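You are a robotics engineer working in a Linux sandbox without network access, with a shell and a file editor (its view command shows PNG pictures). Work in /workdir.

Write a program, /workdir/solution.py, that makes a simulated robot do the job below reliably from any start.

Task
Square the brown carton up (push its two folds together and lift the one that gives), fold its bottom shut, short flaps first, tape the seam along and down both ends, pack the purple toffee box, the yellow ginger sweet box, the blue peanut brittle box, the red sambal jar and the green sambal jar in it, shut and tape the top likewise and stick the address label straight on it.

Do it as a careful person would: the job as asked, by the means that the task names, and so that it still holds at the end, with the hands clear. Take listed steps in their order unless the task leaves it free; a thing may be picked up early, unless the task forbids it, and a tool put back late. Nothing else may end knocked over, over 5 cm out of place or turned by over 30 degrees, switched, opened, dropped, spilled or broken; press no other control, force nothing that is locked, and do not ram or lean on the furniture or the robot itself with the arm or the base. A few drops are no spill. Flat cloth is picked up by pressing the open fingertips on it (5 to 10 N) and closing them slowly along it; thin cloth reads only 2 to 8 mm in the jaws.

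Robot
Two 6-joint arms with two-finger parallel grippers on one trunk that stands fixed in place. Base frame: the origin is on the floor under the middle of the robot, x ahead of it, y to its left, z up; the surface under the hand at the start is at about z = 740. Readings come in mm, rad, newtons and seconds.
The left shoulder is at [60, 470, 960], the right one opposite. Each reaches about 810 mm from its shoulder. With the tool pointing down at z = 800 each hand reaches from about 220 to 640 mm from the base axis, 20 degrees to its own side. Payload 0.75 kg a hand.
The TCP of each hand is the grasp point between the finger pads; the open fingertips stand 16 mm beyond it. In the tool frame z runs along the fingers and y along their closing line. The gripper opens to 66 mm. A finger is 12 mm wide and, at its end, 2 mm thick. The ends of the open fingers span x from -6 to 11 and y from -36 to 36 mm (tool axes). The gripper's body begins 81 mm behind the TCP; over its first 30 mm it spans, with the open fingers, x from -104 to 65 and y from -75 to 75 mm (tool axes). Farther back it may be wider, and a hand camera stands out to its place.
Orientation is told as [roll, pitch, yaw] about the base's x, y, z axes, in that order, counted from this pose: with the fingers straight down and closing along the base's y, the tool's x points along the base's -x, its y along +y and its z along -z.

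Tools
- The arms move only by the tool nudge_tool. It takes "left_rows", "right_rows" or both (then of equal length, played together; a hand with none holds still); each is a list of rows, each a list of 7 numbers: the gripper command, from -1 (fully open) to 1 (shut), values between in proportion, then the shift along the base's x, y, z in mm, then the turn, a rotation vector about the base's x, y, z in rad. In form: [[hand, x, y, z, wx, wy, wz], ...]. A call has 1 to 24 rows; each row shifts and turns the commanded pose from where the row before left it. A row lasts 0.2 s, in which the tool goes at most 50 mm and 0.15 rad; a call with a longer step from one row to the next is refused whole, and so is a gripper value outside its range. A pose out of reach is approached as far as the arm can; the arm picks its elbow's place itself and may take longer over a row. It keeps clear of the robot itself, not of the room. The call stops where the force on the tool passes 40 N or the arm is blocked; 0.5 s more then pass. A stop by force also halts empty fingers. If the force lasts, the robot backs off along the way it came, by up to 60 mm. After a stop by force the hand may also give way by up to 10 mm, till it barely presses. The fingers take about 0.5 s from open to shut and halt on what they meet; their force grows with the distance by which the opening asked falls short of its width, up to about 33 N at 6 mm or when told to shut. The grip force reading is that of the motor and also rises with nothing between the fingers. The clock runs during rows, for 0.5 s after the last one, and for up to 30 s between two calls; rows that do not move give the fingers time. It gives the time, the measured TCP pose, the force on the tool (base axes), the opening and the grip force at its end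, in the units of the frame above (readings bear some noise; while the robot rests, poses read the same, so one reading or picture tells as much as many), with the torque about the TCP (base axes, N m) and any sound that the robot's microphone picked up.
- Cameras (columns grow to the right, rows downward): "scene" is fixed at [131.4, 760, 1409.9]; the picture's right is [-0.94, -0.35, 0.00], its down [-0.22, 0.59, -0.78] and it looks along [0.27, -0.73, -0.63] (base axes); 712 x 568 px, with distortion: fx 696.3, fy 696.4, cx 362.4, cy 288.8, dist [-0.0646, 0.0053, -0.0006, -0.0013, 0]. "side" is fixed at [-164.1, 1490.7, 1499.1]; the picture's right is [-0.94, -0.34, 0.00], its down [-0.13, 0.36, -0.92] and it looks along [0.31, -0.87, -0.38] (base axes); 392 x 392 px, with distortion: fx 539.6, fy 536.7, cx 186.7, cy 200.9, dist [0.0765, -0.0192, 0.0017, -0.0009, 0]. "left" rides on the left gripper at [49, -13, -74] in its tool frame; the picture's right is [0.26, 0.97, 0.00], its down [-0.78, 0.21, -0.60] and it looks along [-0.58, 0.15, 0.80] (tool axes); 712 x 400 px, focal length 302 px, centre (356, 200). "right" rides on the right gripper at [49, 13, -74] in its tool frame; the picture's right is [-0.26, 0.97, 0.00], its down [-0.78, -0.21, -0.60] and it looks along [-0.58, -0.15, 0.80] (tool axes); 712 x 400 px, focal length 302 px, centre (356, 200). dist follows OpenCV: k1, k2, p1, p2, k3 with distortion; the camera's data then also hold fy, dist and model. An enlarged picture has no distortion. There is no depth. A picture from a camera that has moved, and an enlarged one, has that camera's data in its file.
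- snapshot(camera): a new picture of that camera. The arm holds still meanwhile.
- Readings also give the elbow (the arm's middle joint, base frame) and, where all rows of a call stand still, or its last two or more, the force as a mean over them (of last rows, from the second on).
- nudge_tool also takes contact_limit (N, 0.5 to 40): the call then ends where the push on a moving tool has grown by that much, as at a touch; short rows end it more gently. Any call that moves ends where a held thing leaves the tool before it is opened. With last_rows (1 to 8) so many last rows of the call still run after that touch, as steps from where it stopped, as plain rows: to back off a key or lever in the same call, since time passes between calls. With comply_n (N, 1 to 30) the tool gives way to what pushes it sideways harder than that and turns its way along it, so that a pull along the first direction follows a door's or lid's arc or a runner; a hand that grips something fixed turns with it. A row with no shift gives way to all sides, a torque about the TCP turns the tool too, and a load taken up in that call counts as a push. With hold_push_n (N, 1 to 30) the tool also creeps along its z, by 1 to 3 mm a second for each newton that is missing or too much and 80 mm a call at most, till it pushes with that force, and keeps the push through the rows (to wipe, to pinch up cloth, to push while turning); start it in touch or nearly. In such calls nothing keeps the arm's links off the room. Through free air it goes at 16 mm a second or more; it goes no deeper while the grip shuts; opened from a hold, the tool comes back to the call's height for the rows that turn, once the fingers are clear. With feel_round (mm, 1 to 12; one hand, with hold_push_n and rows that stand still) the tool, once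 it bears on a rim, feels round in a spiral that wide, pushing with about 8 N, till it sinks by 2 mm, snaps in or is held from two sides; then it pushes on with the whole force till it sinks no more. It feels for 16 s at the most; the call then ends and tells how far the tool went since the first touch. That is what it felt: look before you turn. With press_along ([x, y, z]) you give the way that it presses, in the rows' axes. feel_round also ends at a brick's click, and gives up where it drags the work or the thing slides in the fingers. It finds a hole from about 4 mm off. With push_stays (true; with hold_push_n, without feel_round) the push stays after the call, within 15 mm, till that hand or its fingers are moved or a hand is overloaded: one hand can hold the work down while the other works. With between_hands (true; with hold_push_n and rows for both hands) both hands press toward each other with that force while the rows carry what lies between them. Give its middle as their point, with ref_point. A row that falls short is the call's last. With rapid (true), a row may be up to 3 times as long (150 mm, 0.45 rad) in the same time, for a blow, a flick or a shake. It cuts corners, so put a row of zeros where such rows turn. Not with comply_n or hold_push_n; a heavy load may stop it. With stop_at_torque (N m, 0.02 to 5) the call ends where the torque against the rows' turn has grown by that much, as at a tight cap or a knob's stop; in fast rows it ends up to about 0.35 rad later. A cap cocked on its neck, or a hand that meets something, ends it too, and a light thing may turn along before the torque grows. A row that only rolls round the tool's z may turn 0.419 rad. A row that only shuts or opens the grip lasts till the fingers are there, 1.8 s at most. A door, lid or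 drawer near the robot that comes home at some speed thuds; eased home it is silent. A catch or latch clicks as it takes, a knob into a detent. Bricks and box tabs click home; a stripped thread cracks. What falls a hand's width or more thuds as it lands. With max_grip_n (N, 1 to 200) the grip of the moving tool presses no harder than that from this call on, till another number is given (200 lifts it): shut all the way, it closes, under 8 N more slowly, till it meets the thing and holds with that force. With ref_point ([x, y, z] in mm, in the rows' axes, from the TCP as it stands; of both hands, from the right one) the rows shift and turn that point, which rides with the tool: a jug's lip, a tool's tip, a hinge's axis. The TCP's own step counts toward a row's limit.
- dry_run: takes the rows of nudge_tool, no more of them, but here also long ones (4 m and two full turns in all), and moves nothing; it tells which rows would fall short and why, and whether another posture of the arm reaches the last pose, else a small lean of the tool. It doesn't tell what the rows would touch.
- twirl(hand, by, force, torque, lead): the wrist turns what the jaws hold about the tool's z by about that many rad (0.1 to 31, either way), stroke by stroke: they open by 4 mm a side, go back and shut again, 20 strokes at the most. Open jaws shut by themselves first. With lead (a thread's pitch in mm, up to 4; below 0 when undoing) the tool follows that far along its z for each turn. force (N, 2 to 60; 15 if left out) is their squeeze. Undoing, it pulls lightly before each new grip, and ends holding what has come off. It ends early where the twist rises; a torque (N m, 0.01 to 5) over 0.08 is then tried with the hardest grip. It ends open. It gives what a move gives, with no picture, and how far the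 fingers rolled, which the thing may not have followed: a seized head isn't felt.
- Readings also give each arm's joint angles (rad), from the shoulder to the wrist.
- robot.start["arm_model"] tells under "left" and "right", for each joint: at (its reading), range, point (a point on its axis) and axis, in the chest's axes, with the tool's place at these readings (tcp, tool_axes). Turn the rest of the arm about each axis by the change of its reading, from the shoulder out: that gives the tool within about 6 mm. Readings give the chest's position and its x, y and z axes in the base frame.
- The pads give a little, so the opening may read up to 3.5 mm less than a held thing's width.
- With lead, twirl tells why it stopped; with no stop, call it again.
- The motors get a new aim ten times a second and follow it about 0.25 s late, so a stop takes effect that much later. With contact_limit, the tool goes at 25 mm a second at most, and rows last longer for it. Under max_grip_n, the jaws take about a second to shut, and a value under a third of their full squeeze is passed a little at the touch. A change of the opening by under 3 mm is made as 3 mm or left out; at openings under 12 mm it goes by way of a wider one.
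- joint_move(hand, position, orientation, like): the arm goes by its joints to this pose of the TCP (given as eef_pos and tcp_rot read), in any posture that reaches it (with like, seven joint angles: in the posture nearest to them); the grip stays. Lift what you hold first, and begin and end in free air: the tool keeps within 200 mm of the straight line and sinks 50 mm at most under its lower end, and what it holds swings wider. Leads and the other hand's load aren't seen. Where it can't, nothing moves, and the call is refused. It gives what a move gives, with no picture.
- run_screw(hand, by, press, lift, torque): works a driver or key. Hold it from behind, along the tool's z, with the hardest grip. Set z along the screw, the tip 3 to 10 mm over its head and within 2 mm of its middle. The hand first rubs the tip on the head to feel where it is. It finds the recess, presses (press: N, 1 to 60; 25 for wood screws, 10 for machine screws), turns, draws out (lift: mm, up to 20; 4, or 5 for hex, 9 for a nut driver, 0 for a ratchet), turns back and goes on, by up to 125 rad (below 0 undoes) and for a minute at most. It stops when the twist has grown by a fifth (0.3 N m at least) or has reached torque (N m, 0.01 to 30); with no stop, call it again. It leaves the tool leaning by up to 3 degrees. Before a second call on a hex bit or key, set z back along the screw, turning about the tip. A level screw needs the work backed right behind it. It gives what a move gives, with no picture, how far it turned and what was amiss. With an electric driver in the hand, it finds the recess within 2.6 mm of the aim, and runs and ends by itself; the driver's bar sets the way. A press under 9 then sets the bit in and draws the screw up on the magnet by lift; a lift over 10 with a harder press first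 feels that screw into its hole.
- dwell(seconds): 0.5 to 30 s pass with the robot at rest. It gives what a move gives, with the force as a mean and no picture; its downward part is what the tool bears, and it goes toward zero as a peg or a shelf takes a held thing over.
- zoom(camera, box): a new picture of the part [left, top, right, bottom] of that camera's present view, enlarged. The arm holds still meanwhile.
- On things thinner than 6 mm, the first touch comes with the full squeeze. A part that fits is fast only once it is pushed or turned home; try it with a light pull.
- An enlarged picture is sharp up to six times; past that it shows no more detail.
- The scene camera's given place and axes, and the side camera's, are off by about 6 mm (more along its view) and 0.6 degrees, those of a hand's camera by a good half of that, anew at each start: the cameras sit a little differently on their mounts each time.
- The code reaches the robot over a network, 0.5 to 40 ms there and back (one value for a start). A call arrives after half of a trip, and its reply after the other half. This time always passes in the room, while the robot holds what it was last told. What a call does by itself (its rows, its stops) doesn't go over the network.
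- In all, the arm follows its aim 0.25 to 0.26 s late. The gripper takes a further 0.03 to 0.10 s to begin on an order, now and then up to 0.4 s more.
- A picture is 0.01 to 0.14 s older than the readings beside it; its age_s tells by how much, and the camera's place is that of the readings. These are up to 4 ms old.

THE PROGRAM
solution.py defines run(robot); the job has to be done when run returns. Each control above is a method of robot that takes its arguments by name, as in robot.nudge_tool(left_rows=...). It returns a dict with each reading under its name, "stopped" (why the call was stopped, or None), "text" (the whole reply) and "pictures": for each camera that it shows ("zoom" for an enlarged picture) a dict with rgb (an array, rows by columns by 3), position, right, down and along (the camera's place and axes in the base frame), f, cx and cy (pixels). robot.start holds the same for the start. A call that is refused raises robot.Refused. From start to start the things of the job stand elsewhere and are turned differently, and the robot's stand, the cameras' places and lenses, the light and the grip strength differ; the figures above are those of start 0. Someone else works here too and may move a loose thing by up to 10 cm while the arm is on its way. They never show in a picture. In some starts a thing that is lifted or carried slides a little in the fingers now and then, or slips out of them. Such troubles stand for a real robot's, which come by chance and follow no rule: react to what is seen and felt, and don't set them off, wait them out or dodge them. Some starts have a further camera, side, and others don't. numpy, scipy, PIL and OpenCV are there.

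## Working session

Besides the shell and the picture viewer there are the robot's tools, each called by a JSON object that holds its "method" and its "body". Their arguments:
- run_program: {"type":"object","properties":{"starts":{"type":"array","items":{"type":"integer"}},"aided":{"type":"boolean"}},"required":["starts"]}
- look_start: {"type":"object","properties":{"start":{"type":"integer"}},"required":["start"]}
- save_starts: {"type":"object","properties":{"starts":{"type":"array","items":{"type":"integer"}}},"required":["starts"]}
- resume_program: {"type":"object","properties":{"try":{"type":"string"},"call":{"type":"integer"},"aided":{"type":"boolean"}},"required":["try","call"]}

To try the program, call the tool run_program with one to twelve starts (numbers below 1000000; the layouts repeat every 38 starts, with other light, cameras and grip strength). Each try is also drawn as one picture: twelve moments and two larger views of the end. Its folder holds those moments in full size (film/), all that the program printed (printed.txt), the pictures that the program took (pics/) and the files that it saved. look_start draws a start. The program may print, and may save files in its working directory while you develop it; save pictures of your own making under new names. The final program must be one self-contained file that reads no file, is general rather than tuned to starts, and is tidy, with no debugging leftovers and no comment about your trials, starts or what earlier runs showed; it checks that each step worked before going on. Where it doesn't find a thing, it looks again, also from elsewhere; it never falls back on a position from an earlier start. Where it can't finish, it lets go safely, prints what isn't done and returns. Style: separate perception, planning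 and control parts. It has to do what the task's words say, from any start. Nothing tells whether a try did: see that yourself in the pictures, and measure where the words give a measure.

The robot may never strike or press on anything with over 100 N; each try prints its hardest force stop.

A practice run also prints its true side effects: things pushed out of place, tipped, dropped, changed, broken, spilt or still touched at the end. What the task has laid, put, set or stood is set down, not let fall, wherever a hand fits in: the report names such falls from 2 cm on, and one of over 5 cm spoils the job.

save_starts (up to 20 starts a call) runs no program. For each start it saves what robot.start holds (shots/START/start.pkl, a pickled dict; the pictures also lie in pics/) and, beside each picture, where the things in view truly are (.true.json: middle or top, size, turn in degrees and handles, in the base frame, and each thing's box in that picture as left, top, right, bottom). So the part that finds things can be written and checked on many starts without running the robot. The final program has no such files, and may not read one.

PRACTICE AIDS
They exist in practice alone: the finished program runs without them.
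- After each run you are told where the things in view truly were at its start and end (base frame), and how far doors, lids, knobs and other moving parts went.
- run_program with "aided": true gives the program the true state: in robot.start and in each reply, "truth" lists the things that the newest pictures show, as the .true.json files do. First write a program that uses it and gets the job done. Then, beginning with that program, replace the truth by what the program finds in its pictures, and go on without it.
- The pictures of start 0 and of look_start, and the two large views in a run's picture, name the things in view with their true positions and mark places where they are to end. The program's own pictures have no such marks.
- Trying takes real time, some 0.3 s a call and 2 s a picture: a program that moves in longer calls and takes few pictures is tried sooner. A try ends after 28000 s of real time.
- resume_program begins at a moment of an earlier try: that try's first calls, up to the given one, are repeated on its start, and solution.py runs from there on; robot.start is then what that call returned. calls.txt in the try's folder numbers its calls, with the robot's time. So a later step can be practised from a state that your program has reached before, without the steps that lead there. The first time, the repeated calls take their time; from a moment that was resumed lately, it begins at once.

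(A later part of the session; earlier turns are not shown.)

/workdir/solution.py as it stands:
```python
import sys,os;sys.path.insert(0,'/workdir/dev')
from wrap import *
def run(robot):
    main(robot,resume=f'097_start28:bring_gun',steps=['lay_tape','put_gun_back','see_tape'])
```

View /workdir/dev/v.png

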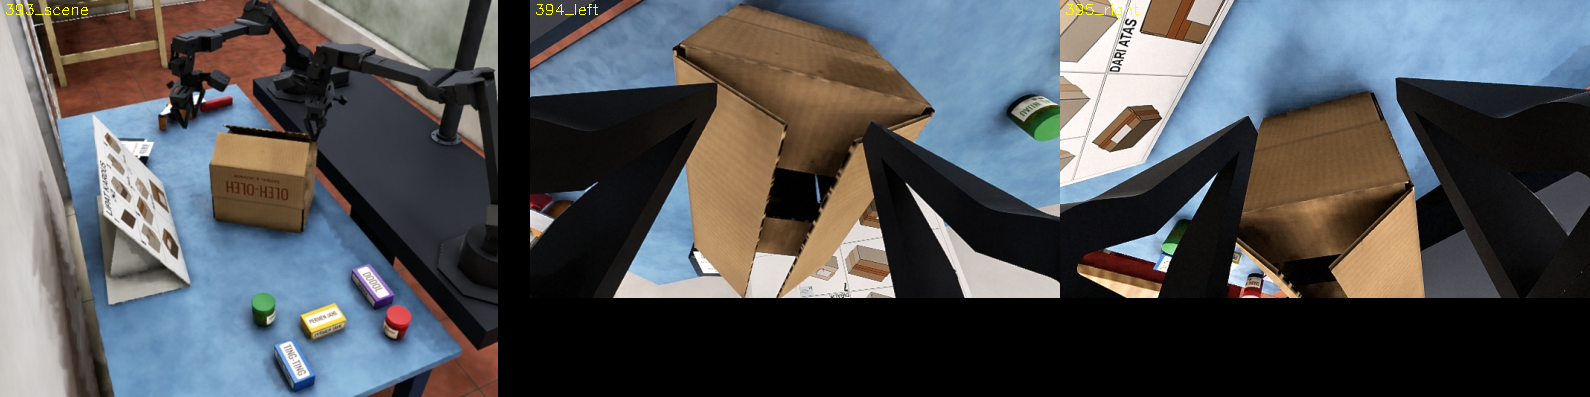

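```bash
cd /workdir; wc -l src/*; cat dev/r.sh; cat dev/build.sh; cat dev/wrap.py
```

```text
   203 src/10_geometry.py
   199 src/20_perception.py
   230 src/22_models.py
   108 src/24_carton.py
   194 src/30_planning.py
   188 src/32_hands.py
   286 src/40_control.py
   188 src/50_job.py
    82 src/52_square.py
   122 src/54_flaps.py
   116 src/56_tape.py
    59 src/58_move.py
    34 src/60_pack.py
    62 src/62_label.py
    11 src/90_steps.py
  2082 total
#!/bin/bash
# r.sh "run:step ..." [until]: solution.py resumes from the saved job of the same start
cat > /workdir/solution.py <<F
import sys,os;sys.path.insert(0,'/workdir/dev')
from wrap import *
def run(robot):
    s=os.getcwd().split('_')[-1];spec=[x for x in "$1".split() if glob.glob(f'/workdir/runs/{x.split(":")[0]}_{s}')]
    main(robot,resume=spec[0].replace(':',f'_{s}:') if spec else None,until="$2" or None)
F
bash /workdir/dev/build.sh
#!/bin/bash
cd /workdir; cat src/[0-9]*.py > dev/sol.py; python3 -c "import ast;ast.parse(open('dev/sol.py').read())"
"""development wrapper: counts calls, keeps the truth, pickles the job after each step"""
import sys,pickle,time,traceback,glob
import sol
from sol import *
np.set_printoptions(precision=1,suppress=True,linewidth=170)
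TRUTH={};FRESH=set()
class Proxy:
    def __init__(s,r,n=0): s._r=r;s.n=n;s.start=r.start;s.Refused=r.Refused;s.t=r.start.get('time',0);s.note(r.start)
    def note(s,o):
        if 'truth' in o:
            FRESH.clear()
            for t in o['truth']: TRUTH[t['name']]=t;FRESH.add(t['name'])
        s.t=o.get('time',s.t);return o
    def __getattr__(s,k):
        f=getattr(s._r,k)
        def g(**kw):
            s.n+=1;o=s.note(f(**kw))
            ex=[l for l in o['text'].split('\n') if 'reach' in l or 'short' in l or l.startswith('heard') and 'rip' not in l]
            if o.get('stopped') or ex: print(f'  [{s.n}]',o.get('stopped') or '',' / '.join(ex)[:200])
            return o
        return g
REC=[]
_take=Rig.take
def take(self,reply):
    _take(self,reply)
    for a in self.arms:
        if a.sent is not None: REC.append((a.side,a.sent.copy(),a.q.copy(),a.force.copy(),np.array(reply[a.side+'_wrist_torque'])))
        if a.sent is not None and not reply.get('stopped'):
            lag=norm(a.read_pose(a.sent)[0]-a.read_pose(a.q)[0])
            if lag>72 and not getattr(a,"idle",0): print(f'  LAG {a.side} {lag:.0f}')
Rig.take=take
def save(job,name):
    pickle.dump(REC,open('rec.pkl','wb'))
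    r=job.rig.robot;held=[o for o in vars(job).values() if getattr(o,'robot',None) is r]
    for o in held: o.robot=None
    pickle.dump((job,r.n,TRUTH),open(f'st_{name}.pkl','wb'))
    for o in held: o.robot=r
def load(spec):
    run,name=spec.split(':');return pickle.load(open(glob.glob(f'/workdir/runs/{run}*/st_{name}.pkl')[0],'rb'))
def tcarton():
    T=TRUTH;c=T.get('brown carton')
    if not c: return ''
    g=lambda n:(f"{T['brown carton '+n]['now']:.0f}" if 'brown carton '+n in T else '?')+('' if 'brown carton '+n in FRESH else '~')
    return f"T{[int(x) for x in c['centre']]} {c['yaw']:.0f}/{c['tilt']} w{g('left wall')},{g('right wall')} B "+' '.join(g(a+' bottom flap') for a in ('left','right','front','back'))+' T '+' '.join(g(a+' top flap') for a in ('left','right','front','back'))
def tthings(job):
    o=''
    for t in job.place.goods+[job.place.blank]:
        n=t.name if 'flat' not in t.name else 'brown carton';T=TRUTH.get(n)
        if T: o+=f" {n[:4]}{t.place[:2].round()}{(t.place-vec(*T['centre'])-(heading(T['yaw']*DEG)*85 if 'brown' in n else 0))[:2].round()}{'' if n in FRESH else '~'}"
    return o.replace('.','')
def wall():
    w=[(TRUTH[n]['now'] if 'back' not in n else 180-TRUTH[n]['now']) for n in ('brown carton left wall','brown carton right wall','brown carton back wall') if n in FRESH]
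    return w[0] if w else -1
def peek():
    sol.JOB.rig.robot.snapshot(camera='scene')
def sq(tag,val,miss):
    j=sol.JOB;I=lambda v:np.round(v).astype(int)
    if tag in 'lawe': peek()
    c=TRUTH['brown carton'];print(tag,val,'R',I(j.right.where),miss,I(j.right.force),'L',I(j.left.where),I(j.left.force),f"th{wall():.0f} t{c['tilt']}",I(c['centre']),c['yaw'])
def mcarton(c=None):
    c=c or sol.JOB.place.carton;I=lambda v:np.round(v).astype(int)
    return f'M{I(c.centre)} yaw{c.yaw/DEG:.0f} cor{c.corner/DEG:.0f} up{I(c.upper/DEG)} lo{I(c.lower/DEG)} sh{getattr(c,"share",0):.2f}'
def seen():
    print('  ',mcarton(),'|',tcarton())
def local(arm):
    c=sol.JOB.place.carton;I=lambda v:np.round(v).astype(int);return f"{arm.side[0].upper()}{I((arm.where-c.centre)@c.axes)}m{I(arm.miss@c.axes)}F{I(arm.force@c.axes)}"
def fl(tag):
    j=sol.JOB;peek();print(' ',tag,local(j.left),local(j.right),tcarton())
def say(*a): print('  ',*[round(float(x),2) if isinstance(x,(float,np.floating)) else x for x in a])
def true_frame():
    c=TRUTH['brown carton'];m=sol.JOB.place.carton;yaw=m.yaw+wrap(c['yaw']*DEG-m.yaw,np.pi);R=rot_z(yaw);p=vec(*c['centre'])
    return p+R[:,1]*85*np.sign((m.centre-p)@R[:,1]),R
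def tp(tag):
    j=sol.JOB;peek();r=j.right;o=''
    if 'red tape gun' in FRESH:
        g=TRUTH['red tape gun'];C=vec(*g['centre']);G=r.now[1]@j.gun_hand.seat[1]
        G=rot(cross(G@unit([93.6,17,0]),unit(C-vec(*g['handles'][0]))))@G;p,R=true_frame()
        o=f"true{np.round((C+G@vec(141,-50,0)-p)@R).astype(int)} ax{np.round(G[:,2]@R/DEG).astype(int)[[0,2]]} t{np.arctan2(G[:,0]@R[:,0],-G[2,0])/DEG:.0f}"
    t=tcarton().split(' T ')[0]
    print(' ',np.round(tag).astype(int) if isinstance(tag,tuple) else tag,local(r).split('F')[0],'f',r.felt@j.place.carton.axes,o,f'w{r.width:.0f}',t.split(' w')[0],j.rig.heard.replace('heard:',''));j.rig.heard=''
def snap(*c):
    for x in c: sol.JOB.rig.robot.snapshot(camera=x)
def main(robot,resume=None,until=None,then=None,steps=None):
    sys.stdout=open('log.txt','w',buffering=1);t0=time.time();todo=list(Job.STEPS)
    if resume:
        job,n,T=load(resume);TRUTH.update(T);p=Proxy(robot,n)
        for o in vars(job).values():
            if hasattr(o,'robot'): o.robot=p
        for a in job.rig.arms: a.read(robot.start)
        name=resume.split(':')[1]
        if not hasattr(job,'work'): job.work=WORK_PLACES[0]
        name={'place_blank':'clear_room'}.get(name,name)
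        if name=='pack': job.place.goods=[]
        if job.place.label.place[0]>850: job.place.label.place=at_height(T['address label']['centre'],TABLE)
        if name in todo: todo=todo[todo.index(name)+1:]
    else: p=Proxy(robot);job=Job(p)
    if steps is not None: todo=steps
    sol.DEV=sys.modules[__name__];sol.JOB=job
    try:
        for name in todo:
            getattr(job,name)();save(job,name);print(f'== {name} call {p.n} sim {p.t:.0f} real {time.time()-t0:.0f}',tcarton())
            if name==until: break
        if then: then(job);save(job,'then');print('== then',p.n)
    except Exception:
        import traceback as tb;e=sys.exc_info();print('FAIL',repr(e[1])[:160],'@',' > '.join(f'{f.name}:{f.lineno}' for f in tb.extract_tb(e[2])[1:]));save(job,'fail');print('== fail',p.n)
        for c in ('scene',): p.snapshot(camera=c);print(tcarton())
def zoom(half=150):
    j=sol.JOB;v=j.eyes.look('scene');px,d=v.project(j.place.carton.centre);h=half*v.focal[0]/d
    j.rig.robot.zoom(camera='scene',box=[int(x) for x in np.clip((px[0]-h*1.2,px[1]-h,px[0]+h*1.2,px[1]+h),0,(711,567,711,567))])
def cl(pose):
    j=sol.JOB;peek();T=TRUTH;I=lambda v:np.round(v).astype(int)
    f=[T[n] for n in FRESH if 'back' in n and 'flap' in n or 'front' in n and 'flap' in n];w=[T[n] for n in FRESH if 'wall' in n]
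    if not f or not w or 'brown carton' not in FRESH: return print('  ?')
    s=vec(*f[0]['axis']);s*=np.sign(s@pose[1][:,0]);z=vec(*w[0]['axis']);z*=np.sign(z@pose[1][:,2]);R=frame(z,x=s);c=vec(*T['brown carton']['centre'])+R[:,1]*86.8
    p,A=j.left.now;tips=[(p+A@vec(2.5,k*34,16)-c)@R for k in (-1,1)]
    print('  err',I(c-pose[0]),'rot',I(rotvec(R@pose[1].T)@pose[1]/DEG),'L',I(tips[0]),I(tips[1]),'R',I((j.right.where-c)@R),'F',I(j.left.force),I(j.right.force))
def pk(tag,thing):
    j=sol.JOB;snap('left' if tag=='out' else 'scene');T=TRUTH[thing.name];c=j.place.carton;I=lambda v:np.round(v).astype(int)
    print(' ',thing.name[:4],tag,local(j.left),f'w{j.left.width:.0f}',I((vec(*T['centre'])-c.centre)@c.axes),T['yaw'],T['tilt'],'' if thing.name in FRESH else '~',tcarton().split(' w')[0])

def zoomat(p,half=110,src='scene'):
    j=sol.JOB;v=j.eyes.look(src);px,d=v.project(p);h=half*v.focal[0]/d
    j.rig.robot.zoom(camera=src,box=[int(x) for x in np.clip((px[0]-h*1.2,px[1]-h,px[0]+h*1.2,px[1]+h),0,(711,567,711,567))])
def lb(tag):
    j=sol.JOB;r=j.right;I=lambda v:np.round(v).astype(int);zoomat(r.where+r.now[1][:,2]*30 if tag!='end' else j.place.carton.centre+Z*50);T=TRUTH['address label']
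    print(' ',tag,'R',I(r.where),I(r.miss),I(r.force),f'w{r.width:.1f}',I(T['centre']),T['yaw'],T['tilt'],T['foot_top_z'],'' if 'address label' in FRESH else '~',I(TRUTH['label feeder']['centre']),j.rig.heard);j.rig.heard=''
def wallzoom(k=-1):
    c=sol.JOB.place.carton;zoomat(c.at(110*k,0,35),70)
```

```bash
cd /workdir; cat src/10_geometry.py src/20_perception.py
```

```text
"""Set up a carton, pack it, tape it and label it with two arms.

The file has five parts: geometry and kinematics, perception, planning, control and the job itself.
Lengths are in mm, angles in rad and forces in N. A pose is a pair (position, rotation matrix).
"""
import itertools
import re

import cv2
import numpy as np
from scipy.optimize import minimize
from scipy.spatial import cKDTree
from scipy.spatial.transform import Rotation

# ======================================================================================================
# Geometry and kinematics
# ======================================================================================================

DEG = np.pi / 180
X, Y, Z = np.eye(3)
TABLE = 740.0
SIDES = ("left", "right")


class Trouble(Exception):
    """A step did not work out."""


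class Touch(Trouble):
    """An arm has met something."""


class Slip(Trouble):
    """What a hand held has left it."""


def vec(*values):
    return np.array(values, float)


def norm(v):
    return float(np.linalg.norm(v))


def unit(v):
    return np.asarray(v, float) / np.linalg.norm(v)


def flat(v):
    return vec(v[0], v[1], 0)


def at_height(p, z):
    return vec(p[0], p[1], z)


def cross(a, b):
    return np.array([a[1] * b[2] - a[2] * b[1], a[2] * b[0] - a[0] * b[2], a[0] * b[1] - a[1] * b[0]])


def wrap(angle, period=2 * np.pi):
    return (angle + period / 2) % period - period / 2


def rot(v):
    """The matrix of a rotation vector."""
    return cv2.Rodrigues(np.asarray(v, float))[0]


def rotvec(matrix):
    return Rotation.from_matrix(matrix).as_rotvec()


def rot_y(a):
    c, s = np.cos(a), np.sin(a)
    return np.array([[c, 0, s], [0, 1, 0], [-s, 0, c]])


def rot_z(a):
    c, s = np.cos(a), np.sin(a)
    return np.array([[c, -s, 0], [s, c, 0], [0, 0, 1]])


def heading(yaw):
    return vec(np.cos(yaw), np.sin(yaw), 0)


def mix(a, b, angle):
    """The direction that is turned by the angle from a toward b."""
    return a * np.cos(angle) + b * np.sin(angle)


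def frame(z, y=None, x=None):
    """Axes with the given z, and with y or x as near as can be to the one given."""
    z = unit(z)
    if y is None:
        y = cross(z, x)
    y = unit(y - z * (y @ z))
    return np.column_stack([cross(y, z), y, z])


def blend(a, b, t):
    """The pose that lies the share t of the way from a to b."""
    return a[0] + (b[0] - a[0]) * t, rot(rotvec(b[1] @ a[1].T) * t) @ a[1]


def shifted(pose, by):
    return pose[0] + by, pose[1]


def turned(pose, matrix, about):
    return about + matrix @ (pose[0] - about), matrix @ pose[1]


def placed(point, axes, local):
    """The pose with these axes that has its own point `local` at `point`."""
    return point - axes @ local, axes


def chained(pose, local):
    """The pose that is `local` in the frame of `pose`."""
    return pose[0] + pose[1] @ local[0], pose[1] @ local[1]


def inverse(pose):
    return -pose[1].T @ pose[0], pose[1].T


def box_corners(size):
    return np.array(list(itertools.product((-0.5, 0.5), repeat=3))) * size


UPPER_ARM, FOREARM, WRIST, ELBOW_OFFSET = 305.9, 300.0, 199.8, 0.1965
JOINT_LOW = vec(-3.0, -1.76, 0.42, -3.0, -1.78, -3.0)
JOINT_HIGH = vec(3.0, 1.17, 3.03, 3.0, 2.14, 3.0)
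TIP = vec(2.5, 0, 16)


class Kinematics:
    """One arm. Joint angles are as they are read; `zero` is what the true angles have beyond that."""

    def __init__(self, side):
        self.sign = 1 if side == "right" else -1
        self.shoulder = vec(60, -470 * self.sign, 960)
        self.zero = np.zeros(6)

    def chain(self, q):
        """TCP, tool axes, elbow, wrist and the six joint axes at the true angles q."""
        base = rot_z(self.sign * q[0])
        elbow = self.shoulder + (base @ rot_y(q[1] + ELBOW_OFFSET))[:, 2] * UPPER_ARM
        fore = base @ rot_y(q[1] + q[2])
        wrist = elbow + fore[:, 2] * FOREARM
        rolled = fore @ rot_z(self.sign * q[3])
        tool = rolled @ rot_y(q[4]) @ rot_z(self.sign * q[5])
        axes = [Z * self.sign, base[:, 1], base[:, 1], fore[:, 2] * self.sign, rolled[:, 1], tool[:, 2] * self.sign]
        return wrist + tool[:, 2] * WRIST, tool, elbow, wrist, axes

    def pose(self, q):
        return self.chain(q + self.zero)[:2]

    def read_pose(self, q):
        """The pose that the robot itself reckons from these angles."""
        return self.chain(q)[:2]

    def solutions(self, pose):
        """The joint angles for a pose, with the wrist bent forward and backward; none if out of reach."""
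        reach = pose[0] - pose[1][:, 2] * WRIST - self.shoulder
        d, r = norm(reach), np.hypot(*reach[:2])
        if not 30 < d < UPPER_ARM + FOREARM - 0.1:
            return []
        turn = np.arctan2(reach[1], reach[0])
        upper = np.arctan2(r, reach[2]) - np.arccos((UPPER_ARM ** 2 + d * d - FOREARM ** 2) / (2 * UPPER_ARM * d))
        fore = np.arctan2(r - UPPER_ARM * np.sin(upper), reach[2] - UPPER_ARM * np.cos(upper))
        fore = upper + (fore - upper) % (2 * np.pi)
        m = (rot_z(turn) @ rot_y(fore)).T @ pose[1]
        return [vec(self.sign * turn, upper - ELBOW_OFFSET, fore - upper + ELBOW_OFFSET,
                    self.sign * np.arctan2(b * m[1, 2], b * m[0, 2]), b * np.arccos(np.clip(m[2, 2], -1, 1)),
                    self.sign * np.arctan2(b * m[2, 1], -b * m[2, 0])) - self.zero for b in (1, -1)]

    def nearest(self, start, pose, point=TIP):
        """Angles near `start` that bring the tool's `point` to where the pose has it, and the axes nearly."""
        q, goal = start.copy(), pose[0] + pose[1] @ point
        for _ in range(30):
            p, tool, elbow, wrist, axes = self.chain(q + self.zero)
            p = p + tool @ point
            pivots = (self.shoulder, self.shoulder, elbow, wrist, wrist, wrist)
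            jacobian = np.array([np.r_[cross(a, p - o), 150 * a] for a, o in zip(axes, pivots)]).T
            miss = np.r_[goal - p, 150 * rotvec(pose[1] @ tool.T)]
            pull, normal = jacobian.T @ miss + 50 * (start - q), jacobian.T @ jacobian + 50 * np.eye(6)
            step = np.linalg.solve(normal, pull)
            held = (q <= JOINT_LOW) & (step < 0) | (q >= JOINT_HIGH) & (step > 0)
            if held.any():
                step = np.linalg.solve(normal + np.diag(held * 1e10), pull)
            q = np.clip(q + step * min(1, 0.3 / (np.abs(step).max() + 1e-9)), JOINT_LOW, JOINT_HIGH)
            if np.abs(step).max() < 2e-4:
                break
        return q


def joint_margin(q):
    return float(np.minimum(q - JOINT_LOW, JOINT_HIGH - q).min())


# ======================================================================================================
# Perception
# ======================================================================================================

COLOURS = ("dark", "other", "cloth", "card", "white", "purple", "yellow", "blue", "red", "green", "orange")
DARK, OTHER, CLOTH, CARD, WHITE, PURPLE, YELLOW, BLUE, RED, GREEN, ORANGE = range(len(COLOURS))


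def hues(rgb, blur=0.7):
    """Hue in degrees, strength and value up to 255."""
    hue, strength, value = cv2.split(cv2.cvtColor(cv2.GaussianBlur(rgb.astype(np.float32), (0, 0), blur), cv2.COLOR_RGB2HSV))
    return hue, strength * 255, value


def white_balance(views):
    """Gains for red, green and blue that make the robot's black about neutral and give brown card its usual hue."""
    pixels = np.vstack([cv2.blur(view.rgb, (5, 5))[::3, ::3].reshape(-1, 3) for view in views]) + 0.5
    ratios = pixels / pixels[:, 1:2]
    black = (pixels.min(axis=1) > 0.7 * pixels.max(axis=1)) & (pixels[:, 1] > 25) & (pixels[:, 1] < 80)
    gains = np.median(ratios[black], axis=0) ** -0.55 if black.sum() > 300 else np.ones(3)
    hue, strength, value = (part.ravel() for part in hues((pixels * gains)[:, None], 0.01))
    card = (hue > 24) & (hue < 48) & (strength > 70) & (strength < 165) & (value > 80) & (value < 245)
    if card.sum() > 300:
        red, _, blue = np.median(ratios[card], axis=0) * gains
        gains[0] *= np.clip((blue + (1 - blue) * 60 / 35) / red, 0.95, 1.05)
    return gains


def sort_colours(rgb):
    """The colour class of each pixel. DARK is the robot or deep shade, CLOTH the table's top."""
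    hue, strength, value = hues(rgb)
    bluish = (hue > 180) & (hue < 240) & (strength > 30)
    lit = bluish & (value > 110)
    usual_hue, usual = (np.median(hue[lit]), np.median(strength[lit])) if lit.sum() > 20000 else (206, 100)
    classes = [(DARK, (value < 42) | (value < 120) & (strength * value < 22 * 255)),
               (BLUE, bluish & (hue > usual_hue + 3) & (strength > usual + 15)
                & (5 * (hue - usual_hue) + strength - usual > 75)),
               (CLOTH, bluish),
               (WHITE, (strength < 42) & (value > 140)),
               (PURPLE, (hue >= 250) & (hue < 320) & (strength > 45)),
               (GREEN, (hue > 85) & (hue < 160) & (strength > 65)),
               (YELLOW, (hue > 42) & (hue < 68) & (strength > 80)),
               (RED, ((hue > 345) | (hue < 9)) & (strength > 120)),
               (ORANGE, (hue > 22) & (hue <= 42) & (strength > 172)),
               (CARD, (hue > 23) & (hue <= 42) & (strength > 66))]
    return np.select([where for _, where in classes], [name for name, _ in classes], OTHER).astype(np.uint8)


class View:
    """A picture without distortion, and the place of its camera."""

    def __init__(self, picture, source, arm=None, gains=1.0):
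        self.source, self.q = source, None if arm is None else arm.q.copy()
        self.rgb = np.ascontiguousarray(picture["rgb"], np.uint8)
        self.focal = vec(picture["f"], picture.get("fy") or picture["f"])
        self.centre = vec(picture["cx"], picture["cy"]) - 0.5
        if picture.get("dist") is not None:
            lens = np.array([[self.focal[0], 0, self.centre[0]], [0, self.focal[1], self.centre[1]], [0, 0, 1]])
            self.rgb = cv2.undistort(self.rgb, lens, np.asarray(picture["dist"], float))
        axes = np.column_stack([picture["right"], picture["down"], picture["along"]])
        self.told = np.asarray(picture["position"], float), Rotation.from_matrix(axes).as_matrix()
        self.place, self.axes = self.told
        self.colours = sort_colours(self.rgb * gains)

    def corrected(self, errors, arm=None):
        """The camera's pose, given its errors: shift and turn on its mount, then the zeros of the arm's joints."""
        place, axes = self.told
        if arm is not None:
            read, true = arm.read_pose(self.q), arm.read_pose(self.q + errors[6:])
            change = true[1] @ read[1].T
            place, axes = true[0] + change @ (place - read[0]), change @ axes
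        return place + axes @ errors[:3], axes @ rot(errors[3:6])

    def project(self, points):
        """Pixels and depths of points."""
        local = (points - self.place) @ self.axes
        return self.centre + self.focal * local[..., :2] / np.maximum(local[..., 2:], 1.0), local[..., 2]

    def colours_at(self, points):
        """The colour class that is seen toward each point; DARK outside the picture."""
        pixels, depth = self.project(points)
        size = np.array(self.colours.shape[::-1])
        inside = (depth > 30) & ((pixels >= 0) & (pixels <= size - 1)).all(axis=-1)
        pixels = np.clip(np.round(pixels), 0, size - 1).astype(int)
        return np.where(inside, self.colours[pixels[..., 1], pixels[..., 0]], DARK)

    def rgb_at(self, grid):
        """The picture as it falls on a grid of points."""
        return cv2.remap(self.rgb, self.project(grid)[0].astype(np.float32), None, cv2.INTER_LINEAR)

    def outline(self, parts):
        """The part of the picture around convex solids (an array of their corners), and their mask in it."""
        local = (parts - self.place) @ self.axes
        if local[..., 2].min() < 15:
            local = [cut_at_depth(part, 15) for part in local if part[:, 2].max() > 15]
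        pixels = [self.centre + self.focal * part[:, :2] / part[:, 2:] for part in local]
        every = np.vstack(pixels + [np.full((0, 2), 0.0)])
        low = np.maximum(every.min(axis=0, initial=1e4), 0).astype(int)
        high = np.minimum(every.max(axis=0, initial=-1) + 2, self.colours.shape[::-1]).astype(int)
        mask = np.zeros(np.maximum(high - low, 0)[::-1], np.uint8)
        if mask.size:
            for part in pixels:
                cv2.fillConvexPoly(mask, cv2.convexHull(((part - low) * 8).astype(np.int32)), 1, cv2.LINE_8, 3)
        return np.s_[low[1]:low[1] + mask.shape[0], low[0]:low[0] + mask.shape[1]], mask

    def sights(self, pixels):
        """Unit directions, in the camera's own axes, of pixels."""
        rays = np.c_[(pixels - self.centre) / self.focal, np.ones(len(pixels))]
        return rays / np.linalg.norm(rays, axis=1)[:, None]


def cut_at_depth(corners, depth):
    """Corners of what is left of a convex solid beyond a depth."""
    far, near = corners[corners[:, 2] > depth][:, None], corners[corners[:, 2] <= depth][None]
    cuts = far + (near - far) * (depth - far[..., 2:]) / (near[..., 2:] - far[..., 2:])
    return np.vstack([far[:, 0], cuts.reshape(-1, 3)])


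def find_features(view):
    """Pixels and descriptors of spots that can be told again, and whether each has the table's blue."""
    dark = cv2.morphologyEx((view.colours == DARK).astype(np.uint8), cv2.MORPH_OPEN, np.ones((9, 9), np.uint8))
    bright = 1 - cv2.dilate(dark, np.ones((13, 13), np.uint8))
    spots, words = cv2.SIFT_create(1500, contrastThreshold=0.012).detectAndCompute(
        cv2.cvtColor(view.rgb, cv2.COLOR_RGB2GRAY), bright)
    if len(spots) < 2:
        return np.zeros((2, 2)), np.zeros((2, 128), np.float32), np.zeros(2, bool)
    pixels = np.array([s.pt for s in spots]) - 0.25
    blue = cv2.erode((view.colours == CLOTH).astype(np.uint8), np.ones((11, 11), np.uint8))
    return pixels, np.sqrt(words / words.sum(axis=1, keepdims=True)), blue[tuple(pixels[:, ::-1].astype(int).T)] > 0


class Calibration:
    """The zeros of the joints and the errors of the camera mounts, from spots that several pictures share."""

    SPREAD = {"left": np.r_[[3] * 3, [0.4 * DEG] * 3, [2 * DEG] * 6], "right": np.r_[[3] * 3, [0.4 * DEG] * 3, [2 * DEG] * 6],
              "scene": np.r_[[7] * 3, [0.6 * DEG] * 3]}

    def __init__(self, views, arms):
        self.views, self.arms = views, arms
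        self._match()
        x = np.zeros(sum(map(len, self.SPREAD.values())))
        for scale in (20, 10, 5, 2.5, 1.5, 1):
            use = np.abs(self._misfit(x, slice(None))).max(axis=1) < 4 * scale
            for _ in range(3):
                misfit = self._misfit(x, use)
                slopes = np.column_stack([(self._misfit(x + d, use) - misfit).ravel() / 1e-3 for d in 1e-3 * np.eye(len(x))])
                weight = np.repeat(1 / (scale ** 2 + (misfit ** 2).sum(axis=1)), 2)
                x -= np.linalg.solve(slopes.T @ (slopes * weight[:, None]) + np.eye(len(x)),
                                     slopes.T @ (weight * misfit.ravel()) + x)
        self.errors = self._split(x)
        self.agree = np.abs(self._misfit(x, slice(None))).max(axis=1) < 1.5
        self.points = self._triangulate(x)

    def _match(self):
        features = [find_features(view) for view in self.views]
        pairs, sights, on_table = [], [], []
        for i, j in itertools.combinations(range(len(self.views)), 2):
            if self.views[i].source == self.views[j].source == "scene":
                continue
            likeness = features[i][1] @ features[j][1].T
            rows, partner = np.arange(len(likeness)), likeness.argmax(axis=1)
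            mutual, best = likeness.argmax(axis=0)[partner] == rows, likeness[rows, partner]
            likeness[rows, partner] = 0
            good = mutual & (1 - best < 0.64 * (1 - likeness.max(axis=1)))
            pairs += [(i, j)] * int(good.sum())
            sights.append(np.stack([self.views[i].sights(features[i][0][good]),
                                    self.views[j].sights(features[j][0][partner[good]])], axis=1))
            on_table.append(features[i][2][good] & features[j][2][partner[good]])
        self.pairs, self.sights, self.on_table = np.array(pairs), np.vstack(sights), np.concatenate(on_table)

    def _split(self, x):
        parts = np.split(x, np.cumsum([len(s) for s in self.SPREAD.values()])[:-1])
        return {name: part * spread for (name, spread), part in zip(self.SPREAD.items(), parts)}

    def _rays(self, x, use):
        errors = self._split(x)
        poses = [view.corrected(errors[view.source], self.arms.get(view.source)) for view in self.views]
        places, axes = (np.array(part)[self.pairs[use]] for part in zip(*poses))
        return places, np.einsum("nkij,nkj->nki", axes, self.sights[use])

    def _misfit(self, x, use):
        """In about pixels: how far two rays pass each other, or how far apart they meet the table."""
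        places, rays = self._rays(x, use)
        normals = np.cross((places[:, 1] - places[:, 0])[:, None], rays)
        passing = 300 * (normals[:, 0] * rays[:, 1]).sum(axis=1) / np.sqrt((normals ** 2).sum(axis=(1, 2)) + 1e-9)
        down = np.maximum(-rays[..., 2], 0.1)
        length = (places[..., 2] - TABLE) / down
        met = (places + rays * length[..., None])[..., :2]
        apart = 300 * (met[:, 1] - met[:, 0]) / np.linalg.norm(length / np.sqrt(down), axis=1)[:, None]
        return np.where(self.on_table[use, None], apart, np.c_[passing, 0 * passing])

    def _triangulate(self, x):
        places, rays = self._rays(x, self.agree & ~self.on_table)
        across = np.cross(rays[:, 0], rays[:, 1])
        sine = np.linalg.norm(across, axis=1)
        length = (np.cross(places[:, 1] - places[:, 0], rays[:, 1]) * across).sum(axis=1) / (sine ** 2 + 1e-9)
        return (places[:, 0] + rays[:, 0] * length[:, None])[(sine > 0.15) & (length > 120)]
```

```bash
cd /workdir; cat src/22_models.py src/24_carton.py
```

```text
def liking(**weights):
    """How much each colour class speaks for a thing. What isn't named speaks against it, but for DARK."""
    return np.array([{"dark": 0, **weights}.get(name, -1) for name in COLOURS], np.float32)


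class Evidence:
    """Pictures, weighed for one kind of thing."""

    def __init__(self, views, weights):
        self.views, self.weights = views, weights
        self.maps = [weights[view.colours] for view in views]

    def score(self, parts):
        total = 0.0
        for view, weights in zip(self.views, self.maps):
            window, mask = view.outline(parts)
            if mask.size:
                total += cv2.mean(weights[window], mask)[0] * cv2.countNonZero(mask)
        return total

    def support(self, parts):
        """How many pixels within the outlines speak for the thing, and their share of those that tell anything."""
        seen = np.concatenate([weights[window][mask > 0] for weights, (window, mask)
                               in zip(self.maps, (view.outline(parts) for view in self.views))] + [[]])
        pro, contra = seen[seen > 0].sum(), -seen[seen < 0].sum()
        return pro, pro / (pro + contra + 1)


def best_values(score, start, steps, stiffness=0.0, rounds=2):
    """The values near `start` that score best; `stiffness` holds them near it."""
    start, steps = np.asarray(start, float), np.asarray(steps, float)
    x = np.zeros(len(start))
    for size in 0.5 ** np.arange(rounds):
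        simplex = x + size * np.vstack([np.zeros(len(x)), np.eye(len(x))])
        x = minimize(lambda v: np.sum(stiffness * v ** 2) - score(start + v * steps), x, method="Nelder-Mead",
                     options=dict(initial_simplex=simplex, xatol=0.04, fatol=np.inf, maxfev=60 * len(x),
                                  adaptive=len(x) > 4)).x
    return start + x * steps


def slab(centre, size):
    return np.tile(box_corners(size) + centre, (3, 1))


def drum(centre, diameter, height):
    ring = np.array([heading(a) for a in np.arange(12) * np.pi / 6]) * diameter * 0.512
    return np.vstack([ring - Z * height / 2, ring + Z * height / 2]) + centre


class Thing:
    """A rigid thing on the table. Each of its layers is a list of convex solids with the colours to be seen there."""

    def __init__(self, name, size, layers, period=np.pi, middle=0.0):
        self.name, self.size, self.period, self.middle = name, vec(*size), period, middle
        self.layers = [(np.array(solids), weights) for solids, weights in layers]
        self.place, self.yaw, self.level = None, 0.0, TABLE

    @property
    def round(self):
        return self.period == 0

    def block(self):
        return Block(self.place + Z * self.size[2] / 2, self.size, self.yaw)

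    def _parts(self, solids, values):
        return solids @ rot_z(0.0 if self.round else values[2]).T + at_height(values, self.level)

    def _guesses(self, views, region):
        (x0, y0), (x1, y1) = region
        grid = np.stack(np.meshgrid(np.arange(x0, x1, 5.0), np.arange(y0, y1, 5.0), [self.level + self.size[2] - 2]), -1)[:, :, 0]
        votes = np.array([self.layers[0][1][view.colours_at(grid)] for view in views])
        votes = np.where(votes > 0, 3 * votes ** 2, votes).sum(axis=0) / ((votes != 0).sum(axis=0) + 1)
        near, around = (cv2.GaussianBlur(np.maximum(votes, 0).astype(np.float32), (0, 0), self.size[:2].min() / k) for k in (16, 7))
        votes = near - around
        for _ in range(6):
            peak = grid[np.unravel_index(votes.argmax(), votes.shape)]
            votes[np.linalg.norm(grid - peak, axis=2) < self.size[:2].min() * 0.6] = -np.inf
            yield self._turns(peak, 15 * DEG)

    def _turns(self, middle, step):
        yaws = [0.0] if self.round else np.arange(0, self.period, step)
        return [vec(*(middle - heading(yaw) * self.middle)[:2], yaw) for yaw in yaws]

    def locate(self, views, region=None):
        """Looks for the thing within a region (least and greatest x and y) or near its place; tells whether it is there."""
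        region = region or (self.place[:2] - 135, self.place[:2] + 135)
        layers = [(Evidence(views, weights), solids) for solids, weights in self.layers]

        def score(values):
            return sum(evidence.score(self._parts(solids, values)) for evidence, solids in layers)

        def refined(guess):
            return best_values(score, guess, (10, 10, 0.15))

        guesses = sorted((max(group, key=score) for group in self._guesses(views, region)), key=score)[-3:]
        best = max(map(refined, guesses + ([] if self.place is None else [vec(*self.place[:2], self.yaw)])), key=score)
        best = max(best, refined(max(self._turns(flat(best) + heading(best[2]) * self.middle, 5 * DEG), key=score)), key=score)
        pixels, share = self.found = layers[0][0].support(self._parts(layers[0][1], best))
        if pixels < 150 or share < 0.55:
            return False
        self.place, self.yaw = at_height(best, self.level), 0.0 if self.round else wrap(best[2], self.period)
        return True


def make_goods():
    others = dict(purple=-0.5, yellow=-0.5, blue=-0.5, red=-0.3, green=-0.3)
    goods = []
    for name, size in (("purple toffee box", (105, 48, 32)), ("yellow ginger sweet box", (85, 50, 30)),
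                       ("blue peanut brittle box", (95, 45, 35))):
        colour = name.split()[0]
        body = [slab(Z * size[2] / 2, size)], liking(**{**others, colour: 1}, white=0, other=0, card=-0.5, cloth=-0.6,
                                                      orange=0.7 if colour == "yellow" else -1)
        print_on_top = [slab(Z * size[2], vec(*size) * (0.9, 0.58, 0))], liking(white=0.5, other=0.2, card=0)
        goods.append(Thing(name, size, [body, print_on_top]))
    for colour in ("red", "green"):
        lid = [drum(Z * 52, 51, 16)], liking(**{**others, colour: 1}, white=-0.5, other=-0.5)
        goods.append(Thing(colour + " sambal jar", (51, 51, 60), [lid], period=0))
    return goods


def make_gun():
    body = [slab((-88, -17, 29), (132, 25, 24)), drum(vec(35, 9, 29), 109, 48)], liking(red=1, orange=1, card=0.5, other=0)
    red = [slab((-88, -17, 29), (132, 25, 24)), drum(vec(35, 9, 54), 74, 1)], liking(red=1, other=0)
    return Thing("tape gun", (307, 125, 58), [body, red], 2 * np.pi, 35.0)


GUN_GRIP, ROLLER, ROLLER_RADIUS = vec(-44, -17, 24), vec(141, -50, 29), 12.0


def gun_seat(pitch, forward=0.0, upward=0.0):
    """The pose of the tape gun in the frame of the tool that holds its handle at this pitch."""
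    axes = frame(mix(-Z, X, pitch), y=-Y).T
    return -axes @ (GUN_GRIP + (forward, 0, upward)), axes


def find_gun_seat(gun, views, tool):
    """How the gun has settled between the fingers."""
    layers = [(Evidence(views, weights), solids) for solids, weights in
              ((gun.layers[0][0], liking(red=1, orange=1, card=0, other=0)), gun.layers[1])]

    def parts(solids, values):
        place, axes = chained(tool, gun_seat(*values))
        return solids @ axes.T + place

    best = best_values(lambda v: sum(e.score(parts(solids, v)) for e, solids in layers), (45 * DEG, 0, 0), (0.08, 4, 3), 30.0, 3)
    pixels, share = layers[0][0].support(parts(layers[0][1], best))
    DEV.say('seat', best[0] / DEG, best[1:], pixels, share)
    if pixels < 5000 or share < 0.8:
        raise Trouble("the tape gun is not in the hand as it should be")
    return gun_seat(*best)


def find_roller(view, gun, axes):
    """By how much, along the given axes, the roller and the tape that runs to it are seen beside where they should be."""
    evidence = Evidence([view], liking(orange=1, card=0.7, red=0.7, other=-0.3, dark=-0.2))
    band = np.vstack([slab(point, (2, 2, 48))[:12] for point in (ROLLER - (9, 6, 0), ROLLER + (-36, 36, 0))])
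    parts = np.array([drum(ROLLER, 22, 48), band]) @ gun[1].T + gun[0]
    starts = [vec(across, up) for across in range(-24, 25, 6) for up in (-6, 0, 6)]

    def score(values):
        return evidence.score(parts + axes @ values)

    best = best_values(score, max(starts, key=score), (3, 3), 3.0)
    pixels, share = evidence.support(parts + axes @ best)
    DEV.say('roller', best, pixels, share)
    return best if share > 0.8 and pixels > 500 else np.zeros(2)


def make_label():
    sheet = [slab(Z * 75, (76, 114, 0))], liking(white=1, other=0, red=0, dark=-0.1)
    inner, outer = ([slab(Z * 75, (76 + rim, 114 + rim, 0))] for rim in (6, 50))
    white = 3.0 * (np.arange(len(COLOURS)) == WHITE)
    return Thing("address label", (76, 114, 75), [sheet, (inner, white), (outer, -white)])


def make_blank():
    """The carton as it lies flat; its x runs from the left fold to the right one."""
    return Thing("flat carton", (410, 271, 12), [([slab(Z * 6, (412, 270, 9))], liking(card=1, orange=0.3, red=0))])


def find_table(views):
    """The least and greatest x and y of the table's top."""
    xs, ys = np.arange(60, 1000, 5.0), np.arange(-1000, 1000, 5.0)
    grid = np.stack(np.meshgrid(xs, ys, [TABLE], indexing="ij"), -1)[:, :, 0]
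    seen = np.array([view.colours_at(grid) for view in views])
    top = cv2.morphologyEx(((seen == CLOTH).sum(axis=0) > 0.5 * (seen != DARK).sum(axis=0)).astype(np.uint8),
                           cv2.MORPH_OPEN, np.ones((3, 3), np.uint8))
    rows, columns = np.nonzero(top.sum(axis=1) > 20)[0], np.nonzero(top.sum(axis=0) > 20)[0]
    if not len(rows) or not len(columns):
        raise Trouble("the table was not seen")
    return vec(xs[rows[0]], ys[columns[0]]), vec(xs[rows[-1]], ys[columns[-1]])




class Workplace:
    """What is known of the table and the things on it."""

    def __init__(self):
        self.goods, self.gun, self.label, self.blank = make_goods(), make_gun(), make_label(), make_blank()
        self.low = self.high = self.clutter = self.carton = None

    @property
    def things(self):
        return self.goods + [self.gun, self.label] + [self.blank] * (self.carton is None)

    def find(self, views, things):
        """Looks all over the table; returns the things that were not found."""
        return [thing for thing in things if not thing.locate(views, (self.low, self.high))]

    def note_clutter(self, points):
        """Keeps those points above the table that belong to no known thing."""
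        points = points[(points[:, 2] > TABLE + 15) & (points[:, :2] > self.low).all(axis=1) & (points[:, :2] < self.high).all(axis=1)]
        points = points[np.min([thing.block().distance(points) for thing in self.things], axis=0) > 25]
        if len(points) > 4:
            points = points[cKDTree(points).query(points, 4)[0][:, 3] < 45]
            self.clutter = Cloud(np.vstack([points, points * (1, 1, 0.5) + Z * TABLE / 2])) if len(points) else None

    def feeder(self):
        """The label with the feeder that holds it out toward the robot."""
        return Block(self.label.place + self.behind_label() * 14 + Z * 38, (120, 142, 76), self.label.yaw)

    def behind_label(self):
        along = heading(self.label.yaw + np.pi / 2)
        return along * np.sign(along[0])

    def obstacles(self, *but):
        things = [thing.block() for thing in self.things if thing not in but and thing is not self.label]
        others = [self.feeder() if self.label not in but else None, self.clutter, self.carton if self.carton not in but else None]
        return [TABLE_BLOCK] + STAND + things + [other for other in others if other is not None]
BOARD, HALF_LENGTH, HALF_WIDTH, HALF_HEIGHT, FLAP = 3.7, 120.0, 85.0, 50.5, 85.0
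END, TOP = HALF_LENGTH + BOARD, HALF_HEIGHT + 2.5
SHORT, LONG = (0, 1), (2, 3)
CARD_LIKING = liking(card=1, orange=0.3, red=0, yellow=0, purple=0, green=0, blue=-0.3, other=-0.3)


class Carton:
    """The carton as twelve boards. Its x runs along the seam and its z toward the flaps that count as upper.

    Sides 0 and 1 are the short ones at -x and +x, sides 2 and 3 the long ones at -y and +y. `corner` is the
    angle from x to the short walls. A flap's angle is 0 when it is in line with its wall and 90 degrees when shut.
    """

    def __init__(self, centre, axes, corner):
        self.centre, self.axes, self.corner = centre, axes, corner
        self.upper, self.lower = np.zeros(4), np.zeros(4)

    @property
    def yaw(self):
        return np.arctan2(self.axes[1, 0], self.axes[0, 0])

    @property
    def pose(self):
        return self.centre, self.axes

    def at(self, along, across, up):
        return self.centre + self.axes @ vec(along, across, up)

    def side(self, k):
        """The middle of a wall's inner face, its outward normal and the direction along it."""
        sign, long, short = 2 * (k % 2) - 1, self.axes[:, 0], self.axes @ heading(self.corner)
        if k in SHORT:
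            return self.centre + long * sign * HALF_LENGTH, cross(short, self.axes[:, 2]) * sign, short
        return self.centre + short * sign * HALF_WIDTH, self.axes[:, 1] * sign, long

    def flap(self, k, angle, end=1):
        """The middle of a flap's hinge, the direction to its free edge and the normal of its outer face."""
        middle, outward, _ = self.side(k)
        up = self.axes[:, 2] * end
        return middle + up * (HALF_HEIGHT - 3.5 * (k in SHORT)), mix(up, -outward, angle), mix(outward, up, angle)

    def boards(self):
        """The middles of the boards, their axes (as rows) and their sizes."""
        boards = []
        for k in range(4):
            middle, outward, along = self.side(k)
            span = 2 * (HALF_WIDTH if k in SHORT else HALF_LENGTH)
            boards.append((middle + outward * BOARD / 2, (along, self.axes[:, 2], outward), (span, 2 * HALF_HEIGHT, BOARD)))
            for end, angles in ((1, self.upper), (-1, self.lower)):
                hinge, onward, normal = self.flap(k, angles[k], end)
                boards.append((hinge + onward * FLAP / 2 + normal * BOARD / 2, (along, onward, normal),
                               (span - 12 * (k in SHORT), FLAP, BOARD)))
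        return (np.array(part) for part in zip(*boards))

    def parts(self):
        middles, axes, sizes = self.boards()
        return middles[:, None] + (box_corners(1.0)[None] * sizes[:, None]) @ axes

    def distance(self, points):
        middles, axes, sizes = self.boards()
        beyond = np.abs(np.einsum("bij,bnj->bni", axes, points[None] - middles[:, None])) - sizes[:, None] / 2
        return (np.linalg.norm(np.maximum(beyond, 0), axis=2) + np.minimum(beyond.max(axis=2), 0)).min(axis=0)

    def changed(self, shift=(0, 0, 0), turn=0.0, corner=0.0, upper=0.0, lower=0.0):
        other = Carton(self.centre + shift, rot_z(turn) @ self.axes, self.corner + corner)
        if abs(self.axes[2, 1]) > 0.9:
            other.centre = at_height(other.centre, TABLE + BOARD + HALF_WIDTH * np.sin(other.corner))
        other.upper, other.lower = self.upper + upper, self.lower + lower
        return other

    def fitted(self, views, corner=False, flaps=(), reach=12.0):
        """The carton moved on the table, and bent where that is asked for, until its outline suits the views."""
        evidence, flaps = Evidence(views, CARD_LIKING), list(flaps)

        def variant(values):
            upper, values = np.zeros(4), np.r_[values, np.zeros(5)]
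            upper[flaps] = values[3 + corner:][:len(flaps)]
            return self.changed(flat(values), values[2], values[3] * corner, upper)

        values = best_values(lambda v: evidence.score(variant(v).parts()), np.zeros(3), (reach, reach, reach / 120))
        steps = np.r_[4, 4, 0.03, [0.08] * corner, [0.15] * len(flaps)]
        if len(steps) > 3:
            values = best_values(lambda v: evidence.score(variant(v).parts()), np.r_[values, 0 * steps[3:]], steps, 5.0, 3)
        best = variant(values)
        pixels, best.share = evidence.support(best.parts())
        if pixels < 3000 or best.share < 0.85:
            raise Trouble("the carton was not seen where it should be")
        return best



    def grid(self, along, across, up):
        """Points of the carton's frame in rows and columns; one of the coordinates is a single number."""
        return self.centre + np.stack(np.meshgrid(along, across, up, indexing="ij"), -1).squeeze() @ self.axes.T

    def on_seam(self, view):
        """The carton moved sideways and turned so that its seam is where a view from close above shows it."""
        along, across = np.arange(-100, 116, 2.0), np.arange(-36, 36, 0.5)
        grid = self.grid(along, across, TOP)
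        shade = np.log(view.rgb_at(grid).mean(axis=2) + 10)
        card = np.isin(view.colours_at(grid), (CARD, ORANGE))
        ridge = np.minimum(np.roll(shade, 7, 1), np.roll(shade, -7, 1)) - shade
        ridge = cv2.blur(np.clip(ridge, 0, 0.5) * np.roll(card, 9, 1) * np.roll(card, -9, 1), (3, 1))
        lines = [(offset, slope) for offset in np.arange(-16, 16, 0.5) for slope in np.arange(-0.1, 0.1, 0.004)]
        scores = [ridge[np.arange(len(along)), np.searchsorted(across, offset + slope * along - 0.25)].mean() for offset, slope in lines]
        offset, slope = lines[int(np.argmax(scores))]
        DEV.say('seam', offset, slope / DEG, max(scores))
        return self.changed(self.axes[:, 1] * offset, slope) if max(scores) > 0.05 else self
```

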